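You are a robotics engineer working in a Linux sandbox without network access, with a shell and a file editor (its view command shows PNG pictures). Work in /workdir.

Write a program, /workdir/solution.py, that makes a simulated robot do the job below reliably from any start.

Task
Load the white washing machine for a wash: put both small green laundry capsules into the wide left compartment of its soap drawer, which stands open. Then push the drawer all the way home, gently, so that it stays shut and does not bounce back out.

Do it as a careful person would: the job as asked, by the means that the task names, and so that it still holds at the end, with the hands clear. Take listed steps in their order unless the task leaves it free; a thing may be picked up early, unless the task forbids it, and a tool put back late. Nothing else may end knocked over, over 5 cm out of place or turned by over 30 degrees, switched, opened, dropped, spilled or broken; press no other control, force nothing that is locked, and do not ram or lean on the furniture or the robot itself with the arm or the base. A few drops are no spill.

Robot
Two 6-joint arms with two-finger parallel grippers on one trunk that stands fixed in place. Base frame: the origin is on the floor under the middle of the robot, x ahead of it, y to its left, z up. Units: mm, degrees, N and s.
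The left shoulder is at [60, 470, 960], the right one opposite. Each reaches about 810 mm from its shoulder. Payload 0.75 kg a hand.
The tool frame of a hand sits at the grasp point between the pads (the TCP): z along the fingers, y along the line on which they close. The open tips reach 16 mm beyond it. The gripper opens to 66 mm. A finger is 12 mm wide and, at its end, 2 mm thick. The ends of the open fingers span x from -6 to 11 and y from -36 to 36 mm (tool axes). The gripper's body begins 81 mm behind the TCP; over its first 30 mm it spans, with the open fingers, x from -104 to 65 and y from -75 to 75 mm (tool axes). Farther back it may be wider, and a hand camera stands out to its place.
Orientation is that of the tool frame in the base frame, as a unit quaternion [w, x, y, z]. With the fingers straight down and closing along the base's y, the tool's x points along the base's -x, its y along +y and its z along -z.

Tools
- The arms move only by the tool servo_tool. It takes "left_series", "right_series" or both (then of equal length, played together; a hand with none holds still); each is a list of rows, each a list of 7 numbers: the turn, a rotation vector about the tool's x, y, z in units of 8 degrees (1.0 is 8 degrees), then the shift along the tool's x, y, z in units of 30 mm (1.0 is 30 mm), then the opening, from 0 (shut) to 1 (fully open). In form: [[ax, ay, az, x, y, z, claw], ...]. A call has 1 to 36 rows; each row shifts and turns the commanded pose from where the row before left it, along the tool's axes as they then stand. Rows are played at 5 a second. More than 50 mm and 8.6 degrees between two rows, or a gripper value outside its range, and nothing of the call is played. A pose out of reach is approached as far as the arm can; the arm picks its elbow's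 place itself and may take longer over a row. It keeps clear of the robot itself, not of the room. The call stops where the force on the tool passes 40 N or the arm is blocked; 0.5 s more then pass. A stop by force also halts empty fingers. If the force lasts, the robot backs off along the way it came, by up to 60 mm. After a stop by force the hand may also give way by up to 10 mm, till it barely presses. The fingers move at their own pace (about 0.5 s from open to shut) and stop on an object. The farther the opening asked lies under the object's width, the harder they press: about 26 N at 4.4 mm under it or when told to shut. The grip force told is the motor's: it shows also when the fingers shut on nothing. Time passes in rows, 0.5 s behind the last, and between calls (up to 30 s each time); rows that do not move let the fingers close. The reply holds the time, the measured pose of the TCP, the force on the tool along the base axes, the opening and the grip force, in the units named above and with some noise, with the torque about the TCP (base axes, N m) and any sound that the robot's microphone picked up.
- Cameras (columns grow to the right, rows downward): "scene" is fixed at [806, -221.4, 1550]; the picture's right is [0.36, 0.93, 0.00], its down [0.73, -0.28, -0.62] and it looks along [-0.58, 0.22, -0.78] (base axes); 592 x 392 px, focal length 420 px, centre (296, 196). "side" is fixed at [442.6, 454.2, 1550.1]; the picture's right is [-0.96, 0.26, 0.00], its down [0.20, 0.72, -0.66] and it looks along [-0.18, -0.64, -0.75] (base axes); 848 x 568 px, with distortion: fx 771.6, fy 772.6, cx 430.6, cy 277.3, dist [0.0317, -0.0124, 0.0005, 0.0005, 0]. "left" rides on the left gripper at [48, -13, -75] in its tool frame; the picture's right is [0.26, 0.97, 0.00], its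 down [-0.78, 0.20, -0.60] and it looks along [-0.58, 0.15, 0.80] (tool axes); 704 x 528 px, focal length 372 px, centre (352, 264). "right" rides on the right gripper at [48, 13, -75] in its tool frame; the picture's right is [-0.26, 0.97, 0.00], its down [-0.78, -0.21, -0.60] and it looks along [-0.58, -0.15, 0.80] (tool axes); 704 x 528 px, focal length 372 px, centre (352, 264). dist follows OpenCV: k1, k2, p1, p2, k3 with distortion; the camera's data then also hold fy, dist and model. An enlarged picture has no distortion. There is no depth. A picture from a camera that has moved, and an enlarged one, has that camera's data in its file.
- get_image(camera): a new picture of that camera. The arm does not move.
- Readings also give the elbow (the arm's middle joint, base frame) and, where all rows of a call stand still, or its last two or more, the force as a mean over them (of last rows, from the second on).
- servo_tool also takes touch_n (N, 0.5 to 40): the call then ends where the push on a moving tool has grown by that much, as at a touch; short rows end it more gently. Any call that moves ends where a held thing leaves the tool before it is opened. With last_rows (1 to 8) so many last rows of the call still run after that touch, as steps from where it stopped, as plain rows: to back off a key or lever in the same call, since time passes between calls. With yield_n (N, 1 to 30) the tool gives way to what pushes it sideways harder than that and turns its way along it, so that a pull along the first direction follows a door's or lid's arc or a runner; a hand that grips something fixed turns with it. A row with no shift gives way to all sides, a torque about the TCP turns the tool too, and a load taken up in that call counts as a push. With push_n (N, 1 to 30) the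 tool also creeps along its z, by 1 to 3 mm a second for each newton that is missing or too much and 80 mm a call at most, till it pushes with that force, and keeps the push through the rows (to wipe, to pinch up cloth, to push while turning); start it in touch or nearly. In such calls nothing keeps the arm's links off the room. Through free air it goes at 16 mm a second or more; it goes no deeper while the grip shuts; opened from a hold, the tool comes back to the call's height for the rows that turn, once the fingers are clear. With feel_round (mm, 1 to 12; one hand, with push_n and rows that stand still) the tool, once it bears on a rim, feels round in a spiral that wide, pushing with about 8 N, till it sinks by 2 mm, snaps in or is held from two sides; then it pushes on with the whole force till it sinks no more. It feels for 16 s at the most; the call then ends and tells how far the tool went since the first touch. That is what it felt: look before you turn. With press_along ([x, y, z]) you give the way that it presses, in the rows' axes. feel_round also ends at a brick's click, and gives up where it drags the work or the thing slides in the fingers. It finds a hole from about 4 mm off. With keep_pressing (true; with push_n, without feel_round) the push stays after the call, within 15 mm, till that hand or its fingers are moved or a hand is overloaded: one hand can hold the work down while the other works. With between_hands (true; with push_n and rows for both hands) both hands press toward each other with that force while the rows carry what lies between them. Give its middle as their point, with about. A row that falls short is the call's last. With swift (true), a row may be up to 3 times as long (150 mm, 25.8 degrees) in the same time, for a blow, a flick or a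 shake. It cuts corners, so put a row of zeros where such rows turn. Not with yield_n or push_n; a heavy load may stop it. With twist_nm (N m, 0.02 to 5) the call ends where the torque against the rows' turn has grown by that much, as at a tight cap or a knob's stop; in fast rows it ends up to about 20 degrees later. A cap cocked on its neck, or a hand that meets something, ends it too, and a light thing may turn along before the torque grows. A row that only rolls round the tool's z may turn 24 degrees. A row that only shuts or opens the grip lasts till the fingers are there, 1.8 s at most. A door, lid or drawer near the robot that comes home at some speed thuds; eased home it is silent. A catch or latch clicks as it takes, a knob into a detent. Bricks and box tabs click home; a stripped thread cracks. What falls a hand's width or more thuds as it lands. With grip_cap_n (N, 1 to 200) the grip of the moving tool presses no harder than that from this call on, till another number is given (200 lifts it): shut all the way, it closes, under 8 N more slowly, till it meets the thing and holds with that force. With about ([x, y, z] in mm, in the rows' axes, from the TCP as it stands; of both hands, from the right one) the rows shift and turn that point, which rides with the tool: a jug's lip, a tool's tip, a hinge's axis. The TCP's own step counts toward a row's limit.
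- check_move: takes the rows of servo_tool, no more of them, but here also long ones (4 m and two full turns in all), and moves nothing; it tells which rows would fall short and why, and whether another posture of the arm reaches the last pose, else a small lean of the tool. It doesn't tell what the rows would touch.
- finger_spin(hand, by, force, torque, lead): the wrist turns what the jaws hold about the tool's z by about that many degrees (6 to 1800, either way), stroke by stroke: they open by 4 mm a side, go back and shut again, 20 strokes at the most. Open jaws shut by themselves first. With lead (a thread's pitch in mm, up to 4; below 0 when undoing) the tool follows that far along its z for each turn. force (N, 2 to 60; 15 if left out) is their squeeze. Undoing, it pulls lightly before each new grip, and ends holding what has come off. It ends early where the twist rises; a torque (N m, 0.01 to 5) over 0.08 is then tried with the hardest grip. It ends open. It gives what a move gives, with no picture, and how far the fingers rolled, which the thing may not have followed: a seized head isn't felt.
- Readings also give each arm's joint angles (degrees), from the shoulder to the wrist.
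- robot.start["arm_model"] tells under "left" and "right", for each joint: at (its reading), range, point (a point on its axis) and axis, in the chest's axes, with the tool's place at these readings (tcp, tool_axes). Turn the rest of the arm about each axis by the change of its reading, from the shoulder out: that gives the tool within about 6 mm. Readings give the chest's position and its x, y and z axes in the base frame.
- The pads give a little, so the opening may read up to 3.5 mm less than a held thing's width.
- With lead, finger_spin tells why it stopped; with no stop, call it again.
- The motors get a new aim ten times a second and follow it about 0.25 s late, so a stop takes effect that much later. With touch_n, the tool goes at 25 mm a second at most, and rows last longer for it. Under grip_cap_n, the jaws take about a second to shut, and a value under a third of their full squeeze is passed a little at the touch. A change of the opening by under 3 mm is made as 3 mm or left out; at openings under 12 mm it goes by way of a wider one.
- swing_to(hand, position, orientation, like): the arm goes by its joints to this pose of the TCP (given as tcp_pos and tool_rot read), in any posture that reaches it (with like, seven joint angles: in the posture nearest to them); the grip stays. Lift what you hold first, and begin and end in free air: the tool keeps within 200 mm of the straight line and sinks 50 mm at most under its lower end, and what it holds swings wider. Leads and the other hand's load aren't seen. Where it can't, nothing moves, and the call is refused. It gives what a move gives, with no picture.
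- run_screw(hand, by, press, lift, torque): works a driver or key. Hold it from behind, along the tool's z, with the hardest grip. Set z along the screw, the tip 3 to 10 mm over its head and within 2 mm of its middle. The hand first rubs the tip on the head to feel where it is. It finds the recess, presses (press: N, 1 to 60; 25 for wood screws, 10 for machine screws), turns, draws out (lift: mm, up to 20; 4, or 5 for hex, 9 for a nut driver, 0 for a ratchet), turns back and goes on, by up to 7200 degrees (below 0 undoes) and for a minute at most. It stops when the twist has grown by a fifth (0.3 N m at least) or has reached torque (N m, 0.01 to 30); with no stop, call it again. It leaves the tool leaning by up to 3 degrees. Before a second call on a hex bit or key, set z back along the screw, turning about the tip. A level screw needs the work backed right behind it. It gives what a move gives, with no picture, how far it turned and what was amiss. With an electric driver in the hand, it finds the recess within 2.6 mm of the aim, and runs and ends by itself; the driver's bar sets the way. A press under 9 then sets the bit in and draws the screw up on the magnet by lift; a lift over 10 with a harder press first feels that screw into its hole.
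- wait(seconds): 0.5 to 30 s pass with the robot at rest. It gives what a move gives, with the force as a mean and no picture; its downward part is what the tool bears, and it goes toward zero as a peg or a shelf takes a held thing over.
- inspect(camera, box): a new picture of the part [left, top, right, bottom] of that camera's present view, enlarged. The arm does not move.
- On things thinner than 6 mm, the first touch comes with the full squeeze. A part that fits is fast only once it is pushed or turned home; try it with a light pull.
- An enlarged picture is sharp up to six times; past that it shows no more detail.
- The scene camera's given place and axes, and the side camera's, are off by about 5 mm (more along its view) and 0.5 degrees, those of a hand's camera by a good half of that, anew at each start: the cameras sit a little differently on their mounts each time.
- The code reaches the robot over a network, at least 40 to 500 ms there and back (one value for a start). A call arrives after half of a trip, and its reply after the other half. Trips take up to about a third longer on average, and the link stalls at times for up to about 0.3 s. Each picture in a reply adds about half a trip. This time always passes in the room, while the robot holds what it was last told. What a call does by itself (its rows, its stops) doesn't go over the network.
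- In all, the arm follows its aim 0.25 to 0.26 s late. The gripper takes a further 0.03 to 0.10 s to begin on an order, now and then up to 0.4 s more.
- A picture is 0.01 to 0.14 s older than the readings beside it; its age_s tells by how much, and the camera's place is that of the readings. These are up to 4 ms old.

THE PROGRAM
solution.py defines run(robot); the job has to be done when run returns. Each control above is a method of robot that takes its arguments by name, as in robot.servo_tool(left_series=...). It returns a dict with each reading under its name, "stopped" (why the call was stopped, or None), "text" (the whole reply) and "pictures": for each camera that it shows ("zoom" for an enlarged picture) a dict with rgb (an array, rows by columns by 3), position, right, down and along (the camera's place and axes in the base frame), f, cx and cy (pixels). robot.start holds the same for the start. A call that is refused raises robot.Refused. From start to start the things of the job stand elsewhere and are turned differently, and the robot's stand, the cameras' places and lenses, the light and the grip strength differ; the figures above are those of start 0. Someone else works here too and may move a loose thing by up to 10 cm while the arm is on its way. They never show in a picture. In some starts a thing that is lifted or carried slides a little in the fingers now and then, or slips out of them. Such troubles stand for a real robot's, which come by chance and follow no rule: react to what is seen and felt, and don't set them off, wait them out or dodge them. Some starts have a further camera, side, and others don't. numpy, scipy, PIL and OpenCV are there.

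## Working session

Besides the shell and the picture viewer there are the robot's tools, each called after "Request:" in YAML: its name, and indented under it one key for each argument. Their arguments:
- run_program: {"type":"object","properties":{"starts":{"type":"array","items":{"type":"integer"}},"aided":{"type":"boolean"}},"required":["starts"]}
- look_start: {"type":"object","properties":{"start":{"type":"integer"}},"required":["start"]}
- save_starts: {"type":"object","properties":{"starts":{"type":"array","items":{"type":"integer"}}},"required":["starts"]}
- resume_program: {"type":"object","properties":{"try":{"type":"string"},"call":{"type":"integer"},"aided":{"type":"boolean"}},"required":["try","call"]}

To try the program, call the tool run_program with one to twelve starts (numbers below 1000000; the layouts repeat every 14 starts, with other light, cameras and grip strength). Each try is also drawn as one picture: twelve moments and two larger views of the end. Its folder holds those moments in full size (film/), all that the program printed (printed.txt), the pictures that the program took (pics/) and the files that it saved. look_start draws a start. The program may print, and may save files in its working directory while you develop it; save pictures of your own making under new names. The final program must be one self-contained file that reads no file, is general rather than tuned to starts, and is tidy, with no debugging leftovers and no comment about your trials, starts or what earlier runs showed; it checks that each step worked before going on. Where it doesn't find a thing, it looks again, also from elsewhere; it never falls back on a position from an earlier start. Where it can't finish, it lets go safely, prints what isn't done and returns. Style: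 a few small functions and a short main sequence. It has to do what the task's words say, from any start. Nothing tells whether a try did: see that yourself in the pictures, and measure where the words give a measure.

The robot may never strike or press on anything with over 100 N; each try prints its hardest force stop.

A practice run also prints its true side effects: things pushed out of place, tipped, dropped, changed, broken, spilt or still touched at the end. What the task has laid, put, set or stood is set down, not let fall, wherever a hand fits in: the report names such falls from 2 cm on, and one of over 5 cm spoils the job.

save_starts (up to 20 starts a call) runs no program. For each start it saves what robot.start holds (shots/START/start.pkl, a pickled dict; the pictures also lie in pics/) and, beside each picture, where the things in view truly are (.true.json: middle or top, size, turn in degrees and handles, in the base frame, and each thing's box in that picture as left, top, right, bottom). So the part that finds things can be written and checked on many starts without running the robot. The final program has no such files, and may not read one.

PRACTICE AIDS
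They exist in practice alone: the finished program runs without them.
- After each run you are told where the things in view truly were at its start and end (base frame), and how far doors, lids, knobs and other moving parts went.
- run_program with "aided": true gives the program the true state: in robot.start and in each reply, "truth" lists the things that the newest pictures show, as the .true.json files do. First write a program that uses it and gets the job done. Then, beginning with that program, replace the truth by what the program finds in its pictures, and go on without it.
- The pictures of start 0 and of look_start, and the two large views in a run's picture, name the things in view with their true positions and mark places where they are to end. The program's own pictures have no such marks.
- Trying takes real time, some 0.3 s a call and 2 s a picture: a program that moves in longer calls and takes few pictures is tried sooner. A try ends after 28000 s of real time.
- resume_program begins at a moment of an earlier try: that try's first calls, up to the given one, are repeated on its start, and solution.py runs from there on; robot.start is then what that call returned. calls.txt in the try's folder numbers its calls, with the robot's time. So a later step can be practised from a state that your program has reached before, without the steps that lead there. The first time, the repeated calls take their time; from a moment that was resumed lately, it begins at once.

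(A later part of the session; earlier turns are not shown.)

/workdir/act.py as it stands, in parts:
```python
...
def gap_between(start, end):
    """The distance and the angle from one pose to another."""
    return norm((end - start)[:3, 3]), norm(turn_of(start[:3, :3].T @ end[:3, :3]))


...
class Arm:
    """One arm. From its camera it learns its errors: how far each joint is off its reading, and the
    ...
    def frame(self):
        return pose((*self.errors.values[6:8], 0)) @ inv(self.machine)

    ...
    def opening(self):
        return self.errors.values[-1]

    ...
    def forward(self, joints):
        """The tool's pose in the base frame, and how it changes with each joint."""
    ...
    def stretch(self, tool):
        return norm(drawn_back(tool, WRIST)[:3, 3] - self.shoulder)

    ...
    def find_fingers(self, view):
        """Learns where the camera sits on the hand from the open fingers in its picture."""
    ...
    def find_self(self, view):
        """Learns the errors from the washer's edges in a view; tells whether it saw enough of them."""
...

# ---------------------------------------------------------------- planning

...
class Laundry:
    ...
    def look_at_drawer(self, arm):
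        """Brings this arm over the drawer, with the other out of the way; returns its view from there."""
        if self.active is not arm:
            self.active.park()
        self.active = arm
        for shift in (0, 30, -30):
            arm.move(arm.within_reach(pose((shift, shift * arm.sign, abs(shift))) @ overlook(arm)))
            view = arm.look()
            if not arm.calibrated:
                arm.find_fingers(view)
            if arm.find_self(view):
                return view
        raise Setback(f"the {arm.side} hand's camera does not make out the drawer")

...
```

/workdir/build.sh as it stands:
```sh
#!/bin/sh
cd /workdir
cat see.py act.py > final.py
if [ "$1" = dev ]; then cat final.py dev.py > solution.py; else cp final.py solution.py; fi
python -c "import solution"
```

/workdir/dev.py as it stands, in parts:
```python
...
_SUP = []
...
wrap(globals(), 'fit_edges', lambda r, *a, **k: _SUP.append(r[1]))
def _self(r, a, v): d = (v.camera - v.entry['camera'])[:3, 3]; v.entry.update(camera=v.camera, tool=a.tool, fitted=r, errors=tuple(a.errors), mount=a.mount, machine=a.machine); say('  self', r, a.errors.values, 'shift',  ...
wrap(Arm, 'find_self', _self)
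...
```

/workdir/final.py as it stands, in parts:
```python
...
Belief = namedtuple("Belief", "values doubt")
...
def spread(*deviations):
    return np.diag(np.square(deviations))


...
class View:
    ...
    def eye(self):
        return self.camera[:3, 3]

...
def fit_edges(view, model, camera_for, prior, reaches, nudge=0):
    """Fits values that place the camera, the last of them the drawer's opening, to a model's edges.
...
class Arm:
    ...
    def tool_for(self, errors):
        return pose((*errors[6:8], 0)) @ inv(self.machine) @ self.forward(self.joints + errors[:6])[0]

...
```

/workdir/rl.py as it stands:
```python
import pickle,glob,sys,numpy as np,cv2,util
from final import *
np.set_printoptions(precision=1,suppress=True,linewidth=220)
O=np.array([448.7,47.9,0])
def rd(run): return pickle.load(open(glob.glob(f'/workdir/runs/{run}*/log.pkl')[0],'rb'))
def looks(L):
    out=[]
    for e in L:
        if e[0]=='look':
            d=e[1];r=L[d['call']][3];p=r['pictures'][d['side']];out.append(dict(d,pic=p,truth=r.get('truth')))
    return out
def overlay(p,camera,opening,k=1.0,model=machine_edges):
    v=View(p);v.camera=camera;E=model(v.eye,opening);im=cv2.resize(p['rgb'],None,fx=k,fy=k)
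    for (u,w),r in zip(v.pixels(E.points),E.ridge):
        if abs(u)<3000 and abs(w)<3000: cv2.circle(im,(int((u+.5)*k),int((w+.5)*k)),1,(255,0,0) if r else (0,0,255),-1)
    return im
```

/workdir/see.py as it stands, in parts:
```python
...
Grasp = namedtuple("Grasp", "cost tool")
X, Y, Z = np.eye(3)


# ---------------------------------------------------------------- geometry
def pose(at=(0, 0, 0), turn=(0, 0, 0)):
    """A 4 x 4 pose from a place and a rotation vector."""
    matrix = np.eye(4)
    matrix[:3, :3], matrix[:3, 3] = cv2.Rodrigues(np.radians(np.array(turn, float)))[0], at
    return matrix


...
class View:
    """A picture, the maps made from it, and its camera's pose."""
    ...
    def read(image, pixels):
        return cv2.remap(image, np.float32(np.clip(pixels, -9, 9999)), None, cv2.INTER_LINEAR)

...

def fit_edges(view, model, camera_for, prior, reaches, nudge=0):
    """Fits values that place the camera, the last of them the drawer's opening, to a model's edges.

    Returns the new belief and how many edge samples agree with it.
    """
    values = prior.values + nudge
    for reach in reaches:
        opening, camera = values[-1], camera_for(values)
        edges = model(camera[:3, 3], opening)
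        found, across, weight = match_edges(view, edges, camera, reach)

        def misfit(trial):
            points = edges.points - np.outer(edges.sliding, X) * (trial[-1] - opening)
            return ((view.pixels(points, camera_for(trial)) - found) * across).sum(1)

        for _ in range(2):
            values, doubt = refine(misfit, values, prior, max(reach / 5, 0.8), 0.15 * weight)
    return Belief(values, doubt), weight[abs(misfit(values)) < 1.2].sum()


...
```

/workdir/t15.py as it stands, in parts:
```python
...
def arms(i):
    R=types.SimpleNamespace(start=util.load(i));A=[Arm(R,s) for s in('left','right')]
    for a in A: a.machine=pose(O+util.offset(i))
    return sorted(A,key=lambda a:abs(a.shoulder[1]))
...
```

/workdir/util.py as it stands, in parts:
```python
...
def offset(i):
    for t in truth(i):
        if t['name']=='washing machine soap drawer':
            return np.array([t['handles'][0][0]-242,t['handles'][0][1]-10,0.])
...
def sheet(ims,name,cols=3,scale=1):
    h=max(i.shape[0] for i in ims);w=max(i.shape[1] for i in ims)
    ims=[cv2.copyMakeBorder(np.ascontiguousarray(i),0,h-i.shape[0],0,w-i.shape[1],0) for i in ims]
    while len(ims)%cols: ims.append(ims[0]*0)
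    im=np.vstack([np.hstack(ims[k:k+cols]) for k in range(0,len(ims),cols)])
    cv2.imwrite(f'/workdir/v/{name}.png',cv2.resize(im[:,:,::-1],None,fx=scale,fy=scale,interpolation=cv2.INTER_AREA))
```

```bash
cd /workdir && cat > t16.py <<'E'
from rl import *
import types
rng=np.random.default_rng(1);rows=[]
for d in sorted(glob.glob('runs/008*')+glob.glob('runs/011*')):
    i=int(d.split('start')[1]);s,L=rd(d[5:]);K=looks(L);seen=set();o=O+util.offset(i%14)
    for k in K:
        if k['side'] in seen: continue
        seen.add(k['side']);line=f"{i} {k['side'][0]} mach {(k['machine'][:3,3]-o)[:2]} wrist {k['errors'][0][3:6]}"
        for n in range(int(sys.argv[1])):
            a=Arm(types.SimpleNamespace(start=s),k['side']);a.machine=pose(np.r_[rng.normal(0,9,2),0],rng.normal(0,.7)*Z)@k['machine']
            a.errors.values[-1]=180+rng.normal(0,2);a.mount=k['mount'];dq=np.r_[0,0,0,rng.normal(0,2.2,3)];a.joints=k['joints']+dq
            v=View(k['pic']);ok=a.find_self(v);e=gap_between(v.camera,k['camera']);t=norm((a.tool-k['tool'])[:3,3])
            rows.append((ok,t))
            if not ok or t>5: line+=f"\n    ok {ok} tool err {(a.tool-k['tool'])[:3,3]} rot {e[1]:.1f} mach {(a.machine[:3,3]-o)[:2]} wrist {k['errors'][0][3:6]-dq[3:]}"
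        print(line)
rows=np.array(rows);print(len(rows),'not ok',(rows[:,0]==0).sum(),'wrong',((rows[:,0]==1)&(rows[:,1]>5)).sum())
E
time python t16.py 8
```

```text
1 l mach [-5.  11.7] wrist [-0.9  0.3  0.7]
1 r mach [-5.  11.7] wrist [-2.6 -1.1  0.9]
2 r mach [ 1.3 -2.5] wrist [-5.3  1.   1.6]
4 l mach [-4.8  2.5] wrist [-1.9 -1.5  1.8]
    ok True tool err [ 8.3  1.9 -4.2] rot 2.1 mach [-10.   1.] wrist [-1.8 -1.9  5.5]
    ok True tool err [ 1.   5.3 -6.7] rot 2.1 mach [ 4.1 -9. ] wrist [-4.8 -2.6  1.4]
    ok False tool err [ 18.7 -21.3   0.7] rot 5.1 mach [-14.3  33.1] wrist [-0.1 -1.7  5.2]
    ok True tool err [ 6.1  0.4 -2.6] rot 1.5 mach [-4.8  5. ] wrist [ 4.1 -1.6  5.4]
    ok True tool err [ 7.1  1.4 -4.4] rot 1.8 mach [4.5 7. ] wrist [-5.9 -5.9  4.1]
    ok True tool err [ 3.2  6.  -7.4] rot 2.4 mach [-1.4 -3.7] wrist [-6.   0.6  2.4]
4 r mach [-4.8  2.5] wrist [-0.8 -1.5  2.5]
5 l mach [-2.8 -0.7] wrist [ 1.  -1.7 -1.2]
    ok True tool err [-1.3 -4.4  5.9] rot 1.8 mach [0.7 6.2] wrist [ 2.4  0.1 -0.4]
    ok True tool err [-1.8 -4.8  6. ] rot 1.9 mach [5.7 9.6] wrist [ 3.9 -3.1 -1.1]
5 r mach [-2.8 -0.7] wrist [-0.6  1.9 -0.2]
6 l mach [ 3.3 -4.5] wrist [-1.8 -0.8  1.2]
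    ok True tool err [13.2  6.1 -6.6] rot 2.5 mach [ 10.6 -19.9] wrist [-6.1  2.7 -0. ]
6 r mach [ 3.3 -4.5] wrist [-1.5 -0.7 -0.2]
9 l mach [-5.   1.6] wrist [-2.5  1.3 -2.8]
31 l mach [ 3.7 -3.3] wrist [ 1.  -0.8  0.6]
    ok True tool err [-2.8  4.1 -5. ] rot 2.0 mach [ 21.8 -13.2] wrist [-3.2 -2.3 -1.4]
    ok True tool err [-1.4  5.3 -6.2] rot 2.3 mach [  6.  -32.1] wrist [ 1.2 -1.5 -0.9]
    ok True tool err [ 22.7  -1.2 -15.8] rot 2.5 mach [0.9 3.6] wrist [-0.9  1.2  6.6]
    ok True tool err [-0.   4.8 -5.5] rot 2.0 mach [ -2.7 -21.4] wrist [1.7 2.3 3.8]
35 l mach [-0.6 -3.2] wrist [-3.9 -0.1  2.6]
    ok True tool err [ 4.6  2.3 -1.1] rot 1.4 mach [-7.6 -8.2] wrist [-9.9 -4.1  3. ]
    ok True tool err [17.1  5.4 -5.8] rot 2.0 mach [ -4.1 -25.9] wrist [-2.7 -2.3  2.2]
    ok True tool err [  2.1   9.  -10.4] rot 3.5 mach [  9.  -24.1] wrist [-4.3  1.6  7.1]
38 l mach [ 0.8 -3. ] wrist [ 1.1 -1.3  0.7]
    ok True tool err [-0.8  4.1 -4.9] rot 1.8 mach [ 6.3 -8.5] wrist [-2.2 -1.9 -2.5]
    ok True tool err [-0.6  5.1 -5.8] rot 2.1 mach [ -2.6 -28.2] wrist [ 2.3 -2.   2. ]
    ok True tool err [ 5.5  2.4 -3.4] rot 1.5 mach [ -8.3 -12.7] wrist [-2.6 -4.8  0.1]
38 r mach [ 0.8 -3. ] wrist [ 1.4  3.4 -0.3]
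39 l mach [0.1 0.7] wrist [-0.4 -0.6 -4.9]
    ok True tool err [-4.4  3.6 -4.9] rot 2.2 mach [13.  -4.3] wrist [ 5.3  3.3 -6.9]
    ok True tool err [-1.6  4.5 -4.6] rot 1.9 mach [ 5.1 -4.2] wrist [-4.2  2.2 -4.8]
    ok True tool err [-3.7  3.2 -3.7] rot 1.8 mach [14.4 -3.3] wrist [ 1.7  0.  -5.1]
40 l mach [-3.8  0.1] wrist [ 0.2  2.4 -2.8]
    ok False tool err [  2.4 -21.6   0.6] rot 12.1 mach [-7.6  3.1] wrist [ -3.2   3.2 -11. ]
    ok True tool err [11.4 -3.6  3.5] rot 1.5 mach [-5.2 21.1] wrist [ 2.4  4.6 -3.3]
41 l mach [3.  3.8] wrist [ 1.2 -1.4 -0.5]
    ok True tool err [ 0.8  5.4 -6.6] rot 2.1 mach [  2.6 -11.7] wrist [ 3.8 -2.7  1.4]
41 r mach [3.  3.8] wrist [2.6 1.3 0. ]
144 not ok 2 wrong 23
real	2m39.083s
user	2m38.578s
sys	0m0.300s
```

```bash
cd /workdir && cat > t17.py <<'E'
from rl import *
import types,final
rng=np.random.default_rng(1);S=[];f=final.fit_edges
def spy(*a,**k):
    r=f(*a,**k);S.append(r[1]);return r
final.fit_edges=spy;ims=[]
for d in ('runs/008_start4','runs/011_start31','runs/011_start38'):
    i=int(d.split('start')[1]);s,L=rd(d[5:]);k=looks(L)[0];o=O+util.offset(i%14);shown=0
    for n in range(8):
        a=Arm(types.SimpleNamespace(start=s),k['side']);a.machine=pose(np.r_[rng.normal(0,9,2),0],rng.normal(0,.7)*Z)@k['machine']
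        a.errors.values[-1]=180+rng.normal(0,2);a.mount=k['mount'];dq=np.r_[0,0,0,rng.normal(0,2.2,3)];a.joints=k['joints']+dq
        v=View(k['pic']);S.clear();ok=a.find_self(v);t=(a.tool-k['tool'])[:3,3]
        print(i,t,a.opening.round(1),np.round(S).astype(int))
        if norm(t)>5 and not shown: shown=1;ims+=[overlay(k['pic'],k['camera'],k['errors'][0][-1]),overlay(k['pic'],v.camera,a.opening)]
util.sheet(ims[:4],'a',2,1)
E
python t17.py
```

```text
4 [ 7.4  0.7 -4.1] 178.3 [101 134  36  70  69  56  46  30  56 102  98 105 129 133 122 120 111 108]
4 [ 6.2  1.3 -4.4] 178.4 [ 69 121  59  84 119  99  51  48  62  98  90 135 133 132 123 111 119 116]
4 [ 7.   0.3 -3.2] 178.8 [ 66  49  47  67 121  49  86 117  94 101  86 130 131 131 117 108 117 118]
4 [ 6.3 -3.2 -6.7] 176.3 [ 36  40  35  57 115  49  56 129  98 101 102 102 130 137 105 118 108 106]
4 [ 8.  -1.3 -1.1] 179.1 [117  49   9 126  35  27  29  79  29  97  97 107 133 132 124 113 111 110]
4 [ 0.8  5.6 -7.2] 177.6 [106 101  79  43 160  43  67  42  82 101  88  89 161 159 141 133 118 113]
4 [ 2.1  5.  -6.4] 177.7 [ 91  42  40  55 155  28  77  38  79 101  92  89 155 160 131 136 107 119]
4 [-0.8 -0.5  0.2] 181.1 [ 97  67  37 151  90  30  48  79  33 104  98  93 150 172 143 139 111 111]
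31 [-1.8  3.  -3.5] 178.7 [110  77  49 171 113  38  68  95  47 118 139 128 173 167 160 147 114 118]
31 [ 1.2  0.3 -0.5] 180.0 [ 44 126  45  42 130 163  48  64  58 118 132 130 169 170 142 142 132 132]
31 [-2.4  1.9 -2. ] 179.7 [ 46  80  13 171  39  24 111  94  30 125 132 128 182 173 159 154 125 126]
31 [ 3.1  0.8 -1.2] 179.7 [ 44 131  42  24  92 164  38  80 142 117 117 127 164 167 153 137 124 134]
31 [-1.6  0.9 -1. ] 179.9 [110  62  46 175 143  29  71 121  70 110 147 126 183 183 154 148 119 120]
31 [-2.1 -0.7  0.7] 180.9 [ 35  32  38  81  47  69  73 182  47 113 149 126 190 189 160 151 127 126]
31 [ 1.1 -0.5  0.7] 180.7 [ 74  44  34 128  35  37  39 172  37 113 121 115 172 174 161 150 131 122]
31 [-2.2  4.3 -4.9] 178.5 [100  47  57 102 165  36  58 137  49 131 129 128 171 174 160 136 140 140]
38 [ 0.3 -0.4  0.5] 180.4 [114  43  58  82 184  37  62 122  50 123 123 116 187 186 139 138 126 130]
38 [ 2.1  0.4 -1.2] 179.3 [ 59  55  33 122  46  29  65  38  35  79  99 100 124 124 114 157 185 166]
38 [ 3.   0.4 -0.8] 179.5 [ 65  42  54 125  38  49  63 184  59 123 122 120 186 185 141 141 131 130]
38 [-0.2  0.2 -0.4] 180.1 [ 41  48  38 120  82  54 184 123  59 120 119 126 185 186 118 137 126 128]
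38 [ 3.   0.2 -0.4] 179.8 [ 48 124  63  40 167 185  71  59  92 122 121 121 187 187 143 145 129 129]
38 [-0.7  0.1 -0.3] 180.3 [ 70  38  76  61 130  91  78 184 114 118 118 112 184 185 147 153 129 122]
38 [-1.9 -1.5  1.6] 180.9 [ 27  40  33  68  49  44  50 135  70 130 200 201 203 150 134 122 108 117]
38 [ 0.4 -0.   0.2] 180.4 [ 43  76  30 185  48  25 119  31  22 124 120 108 187 185 142 138 137 124]
```

View /workdir/v/a.png

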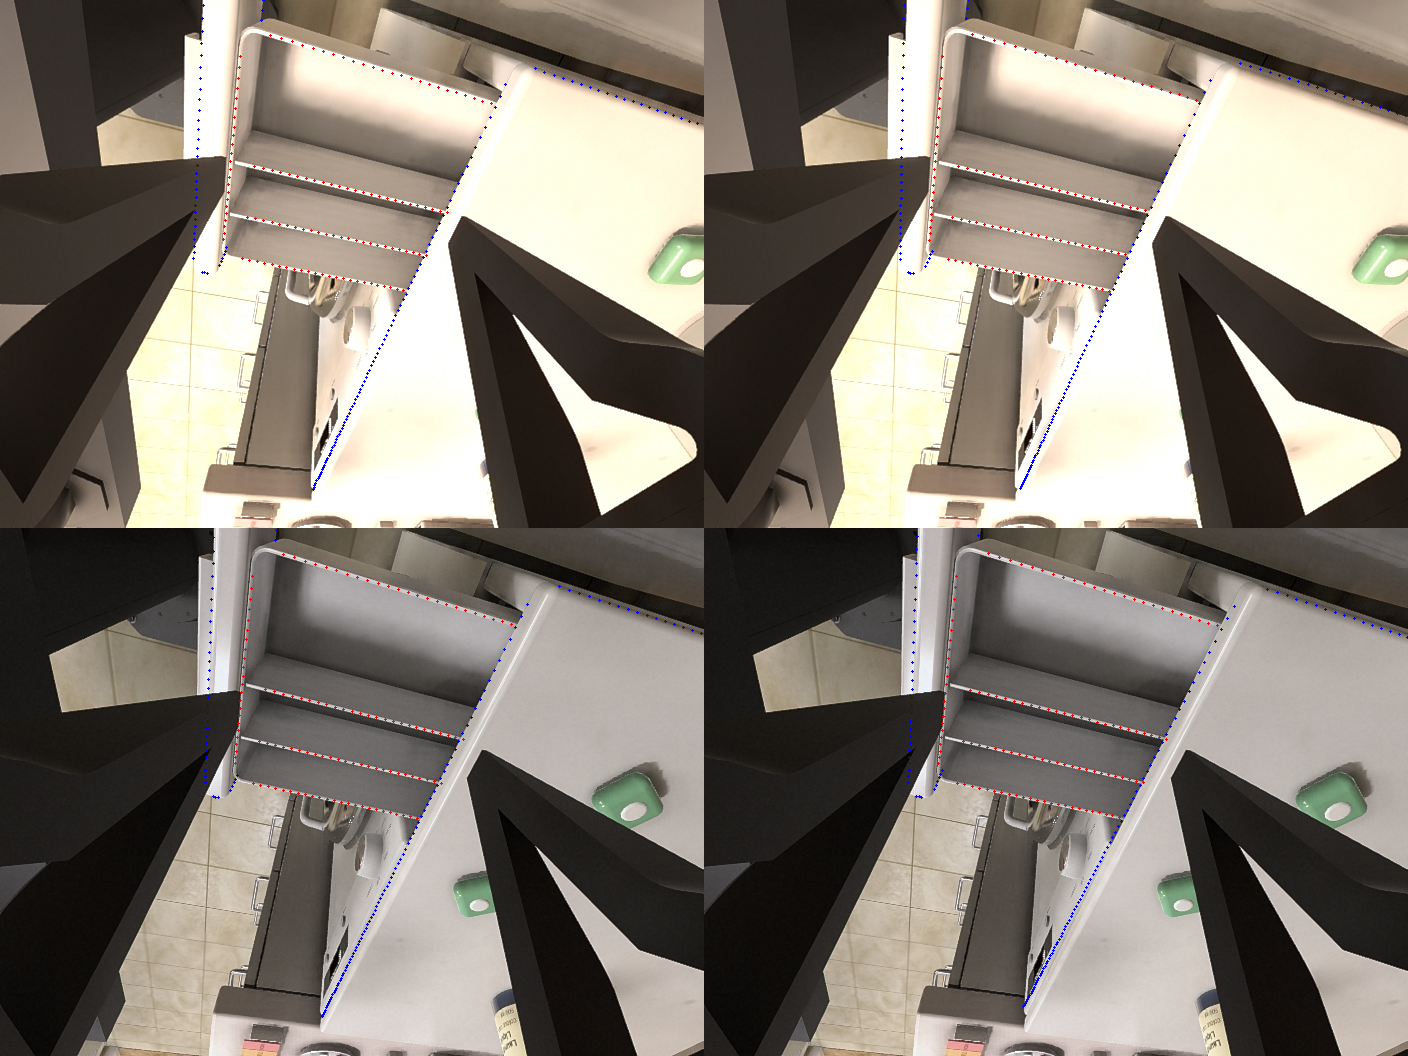

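```bash
cd /workdir && cat > t18.py <<'E'
from rl import *
import types
from multiprocessing import Pool
def job(d):
    i=int(d.split('start')[1]);rng=np.random.default_rng(i);s,L=rd(d[5:]);K=looks(L);o=O+util.offset(i%14);rows=[];text=''
    for side in ('left','right'):
        Ks=[k for k in K if k['side']==side][:9]
        if not Ks: continue
        V=[View(k['pic']) for k in Ks]
        for n in range(int(sys.argv[1])):
            k=Ks[0];a=Arm(types.SimpleNamespace(start=s),side);a.machine=pose(np.r_[rng.normal(0,9,2),0],rng.normal(0,.7)*Z)@k['machine']
            a.errors.values[-1]=180+rng.normal(0,2);a.mount=k['mount'];dq=np.r_[0,0,0,rng.normal(0,2.2,3)];line='';worst=0
            for k,v in zip(Ks,V):
                a.joints=k['joints']+dq
                ok=a.find_self(v) if 'fitted' in k else None
                e=(a.tool-k['tool'])[:3,3];line+=f" {'-FT'[0 if ok is None else 1+ok]}{norm(e):.0f}"
                if k['tool'][2,3]<990: worst=max(worst,norm(e))
                if not a.calibrated: worst=np.nan;break
            rows.append(worst)
            if not worst<5: text+=f'{i} {side} {line}\n'
    return rows,text
if __name__=='__main__':
    R=Pool(2).map(job,sorted(glob.glob('runs/008*')+glob.glob('runs/011*')))
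    print(''.join(r[1] for r in R));rows=np.concatenate([r[0] for r in R]);print(len(rows),np.isnan(rows).sum(),np.nanpercentile(rows,[50,90,99,100]))
E
time OMP_NUM_THREADS=1 OPENBLAS_NUM_THREADS=1 python t18.py 8
```

```text
4 left  T12 T12 T11 -13 -14 -13 -13 T5 T4
4 left  T8 T8 T7 -9 -10 -9 -9 T3 T3
4 left  T12 T10 T9 -11 -12 -11 -12 T4 T3
4 left  T9 T6 T5 -8 -9 -8 -9 T3 T3
4 left  T8 T6 T5 -6 -6 -6 -6 T2 T3
5 left  T8 T5 T4 -7 -8 T1 T2 T1 T1
5 left  T7 T6 T5 -6 -6 T2 T2 T2 T2
6 left  T2 T7 T5 -7 -6 T2 T2 T3 T3
6 left  T6 T6 T5 -7 -7 T4 T3 T3 T3
9 left  F10
31 left  T7 T5 T7 T5 -6 -6 T2 T3 T2
31 left  T6 T5 T6 T4 -6 -6 T2 T2 T2
35 left  T12 T12 T17 T12 -14 -14 T7 T8 T9
35 left  T11 T7 T8 T5 -6 -7 T2 T3 T2
38 left  T7 T6 T6 T5 -15 -15 T4 T4 T4
38 left  T5 T8 T11 T4 -6 -6 T2 T3 T3
39 left  T8 T8 T11 T7 -8 -8 T3 T3 T5
39 left  T5 T6 T9 T5 -6 -6 T2 T3 T4
39 left  T6 T7 T10 T6 -7 -7 T2 T3 T4
40 left  T5 T5 T6 T6 -7 -8 T3 T3 T4
41 left  T7 T5 T5 T4 -7 -7 T1 T2 T1
41 left  T3 T2 T7 T4 -5 -6 T2 T2 T2
41 left  T7 T5 T6 T5 -9 -9 T2 T3 T2
41 left  T8 T6 T7 T5 -11 -11 T3 T4 T3

144 1 [ 1.8  6.7 13.9 15.5]
real	2m13.689s
user	4m19.014s
sys	0m0.706s
```

```bash
cd /workdir && cat > t19.py <<'E'
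import sys,final
from final import *
import t18
from multiprocessing import Pool
import glob
MODE=sys.argv[2]
def find_self(self, view):
    def best_fit(nudges, reaches):
        return max((fit_edges(view, machine_edges, lambda errors: self.tool_for(errors) @ self.mount,
                              prior, reaches, nudge) for nudge in nudges), key=lambda fit: fit[1])
    prior = Belief(self.errors.values, self.errors.doubt + (spread(*[0.3] * 6, 1, 1, 1) if 'n' in MODE else spread(*[0.15] * 6, 0, 0, 1)))
    each, rough = np.eye(9), 0
    if not self.calibrated:
        nudges = [roll * each[3] + pitch * each[4] for roll, pitch in itertools.product((-4, 0, 4), repeat=2)]
        rough = best_fit(nudges, (24, 18, 14, 10, 7, 5))[0].values - prior.values
    shifts = (-5, 0, 5) if self.calibrated else range(-24, 25, 6)
    errors, support = best_fit([rough + shift * each[6] for shift in shifts], (12, 9, 7, 5, 4))
    if 'h' in MODE and not self.calibrated:
        for _ in range(2):
            w,U=np.linalg.eigh(errors.doubt);axes=(U*np.sqrt(w)).T
            errors, support = best_fit(errors.values-prior.values+np.vstack([0*axes[0],5*axes,-5*axes]), (7, 5, 4, 4))
    if 'r' in MODE and not self.calibrated:
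        rng=np.random.default_rng(0)
        for _ in range(3):
            errors, support = max((errors,support),best_fit(rng.multivariate_normal(errors.values-prior.values,16*errors.doubt,10), (7, 5, 4, 4)),key=lambda f:f[1])
    enough = support > (35 if self.calibrated else 90)
    if enough:
        self.errors, self.calibrated = errors, True
    view.camera = self.tool @ self.mount
    return enough
Arm.find_self=find_self
R=Pool(2).map(t18.job,['runs/008_start4','runs/008_start6','runs/011_start31','runs/011_start35','runs/011_start38','runs/011_start39','runs/011_start41','runs/008_start5'],1)
rows=np.concatenate([r[0] for r in R]);print(MODE,len(rows),np.isnan(rows).sum(),(rows>5).sum(),np.nanpercentile(rows,[50,90,99,100]))
if len(sys.argv)>3: print(''.join(r[1] for r in R))
E
export OMP_NUM_THREADS=1 OPENBLAS_NUM_THREADS=1; for m in 0 n h r; do python t19.py 6 $m; done
```

```text
0 78 0 16 [ 1.9  8.6 17.8 25.8]
n 78 0 20 [ 2.6  8.9 18.2 26.1]
h 78 0 10 [ 1.6  5.9 17.9 25.5]
r 78 0 4 [ 1.6  4.2 12.7 25.7]
```

```bash
cd /workdir && python - <<'E'
s=open('t19.py').read()
s=s.replace("    enough =","""    if 's' in MODE and not self.calibrated:
        rng=np.random.default_rng(0)
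        for scale in (100,36,36,16,16):
            errors, support = max((errors,support),best_fit(rng.multivariate_normal(errors.values-prior.values,scale*errors.doubt,8), (9, 6, 4, 4)),key=lambda f:f[1])
    if not self.calibrated and len(sys.argv)>4: print(round(support),end=' ')
    enough =""")
open('t19.py','w').write(s)
E
export OMP_NUM_THREADS=1 OPENBLAS_NUM_THREADS=1; python t19.py 6 r v; python t19.py 6 s v
```

```text
r 78 0 4 [ 1.6  4.2 12.7 25.7]
41 left  T3 T2 T8 T4 -5 -6 T2 T2 T2
41 left  T2 T1 T6 T3 -4 -5 T1 T2 T1
5 left  T9 T6 T4 -8 -9 T2 T3 T2 T1
5 right  T27 T26 F25 -26 -26

s 78 0 4 [ 1.6  4.3 12.4 25.6]
41 left  T3 T2 T8 T4 -5 -6 T2 T2 T2
41 left  T2 T1 T6 T3 -4 -5 T1 T2 T1
5 left  T8 T5 T4 -8 -8 T1 T2 T2 T1
5 right  T27 T26 F25 -26 -25
```

```bash
cd /workdir && python - <<'E'
def sub(path, pairs):
    s=open(path).read()
    for a,b in pairs:
        assert s.count(a)==1,(a,s.count(a))
        s=s.replace(a,b)
    open(path,'w').write(s)
sub('see.py',[('def fit_edges(view, model, camera_for, prior, reaches, nudge=0):','def fit_edges(view, model, camera_for, prior, reaches, start=None):'),
('    values = prior.values + nudge\n','    values = prior.values if start is None else start\n')])
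s=open('act.py').read()
old=s[s.index('    def find_self'):s.index('# ---------------------------------------------------------------- planning')]
sub('act.py',[(old,'''    def best_fit(self, view, starts, reaches):
        """The errors that fit the washer's edges best, tried from each of these values, and their support."""
        prior = Belief(self.errors.values, self.errors.doubt + spread(*[0.15] * 6, 0, 0, 1))
        fits = (fit_edges(view, machine_edges, lambda errors: self.tool_for(errors) @ self.mount,
                          prior, reaches, start) for start in starts)
        return max(fits, key=lambda fit: fit[1])

    def search_errors(self, view):
        """Fits errors that are still unknown: over the wrist's turns, along the drawer, then close by."""
        turns = [(0, 0, 0, roll, pitch, 0, 0, 0, 0) for roll, pitch in itertools.product((-4, 0, 4), repeat=2)]
        errors, _ = self.best_fit(view, self.errors.values + turns, (24, 18, 14, 10, 7, 5))
        errors, _ = self.best_fit(view, errors.values + np.outer(range(-36, 37, 6), ALONG_DRAWER), (12, 9, 7, 5, 4))
        for seed in range(3):
            nearby = np.random.default_rng(seed).multivariate_normal(errors.values, 16 * errors.doubt, 10)
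            errors, support = self.best_fit(view, [errors.values, *nearby], (7, 5, 4, 4))
        return errors, support

    def find_self(self, view):
        """Learns the errors from the washer's edges in a view; tells whether it saw enough of them."""
        if self.calibrated:
            starts = self.errors.values + np.outer((-5, 0, 5), ALONG_DRAWER)
            errors, support = self.best_fit(view, starts, (12, 9, 7, 5, 4))
        else:
            self.find_fingers(view)
            errors, support = self.search_errors(view)
        enough = support > (35 if self.calibrated else 100)
        if enough:
            self.errors, self.calibrated = errors, True
        view.camera = self.tool @ self.mount
        return enough


'''),
('''            if not arm.calibrated:
                arm.find_fingers(view)
''',''),
])
sub('see.py',[('X, Y, Z = np.eye(3)\n','X, Y, Z = np.eye(3)\nALONG_DRAWER = np.eye(9)[6]  # Among an arm\'s errors: the machine\'s shift along x.\n')])
sub('dev.py',[("'support', np.round(_SUP[-9:]).astype(int))","'support', round(max(_SUP[-11:])))")])
E
./build.sh dev; export OMP_NUM_THREADS=1 OPENBLAS_NUM_THREADS=1; time python t18.py 8; python - <<'E'
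from t15 import *
a=arms(0)[0];print(a.limits.T)
for e in (0,10,20,25,30,35,40):
    q=a.joints.copy();q[2]=e;print(e,round(a.stretch(a.frame@a.forward(q)[0]),1),end=' | ')
E
```

```text
4 left  T12 T12 T11 -13 -14 -13 -13 T4 T4
5 left  T8 T5 T4 -7 -8 T1 T2 T2 T1
5 left  T7 T5 T4 -6 -7 T1 T2 T1 T1
5 left  T7 T6 T5 -5 -5 T1 T2 T2 T2
9 left  T6 T7 T5 -8 -8 T2 T5 T6 T4
38 left  T2 T2 T3 T2 -6 -6 T1 T1 T1
40 left  T2 T3 T5 T6 -6 -5 T2 T2 T3
41 left  T3 T2 T8 T4 -5 -6 T2 T2 T2
41 left  T2 T1 T6 T2 -4 -5 T1 T2 T1

144 0 [ 1.6  4.4  8.3 13.6]
[[-175. -104.    2. -175. -105. -175.]
 [ 175.   70.  178.  175.  126.  175.]]
0 602.9 | 10 605.8 | 20 604.0 | 25 601.5 | 30 597.7 | 35 592.9 | 40 586.9 | 
real	4m22.592s
user	8m32.819s
sys	0m0.680s
```

```bash
cd /workdir; python -c "
import random;random.seed(5);print([random.randrange(100,70000)*14+k for k in (0,1,2,4,5,6,8,9)])"; ./build.sh dev
```

```text
[470134, 659303, 974024, 54618, 855825, 458408, 96552, 289221]
```

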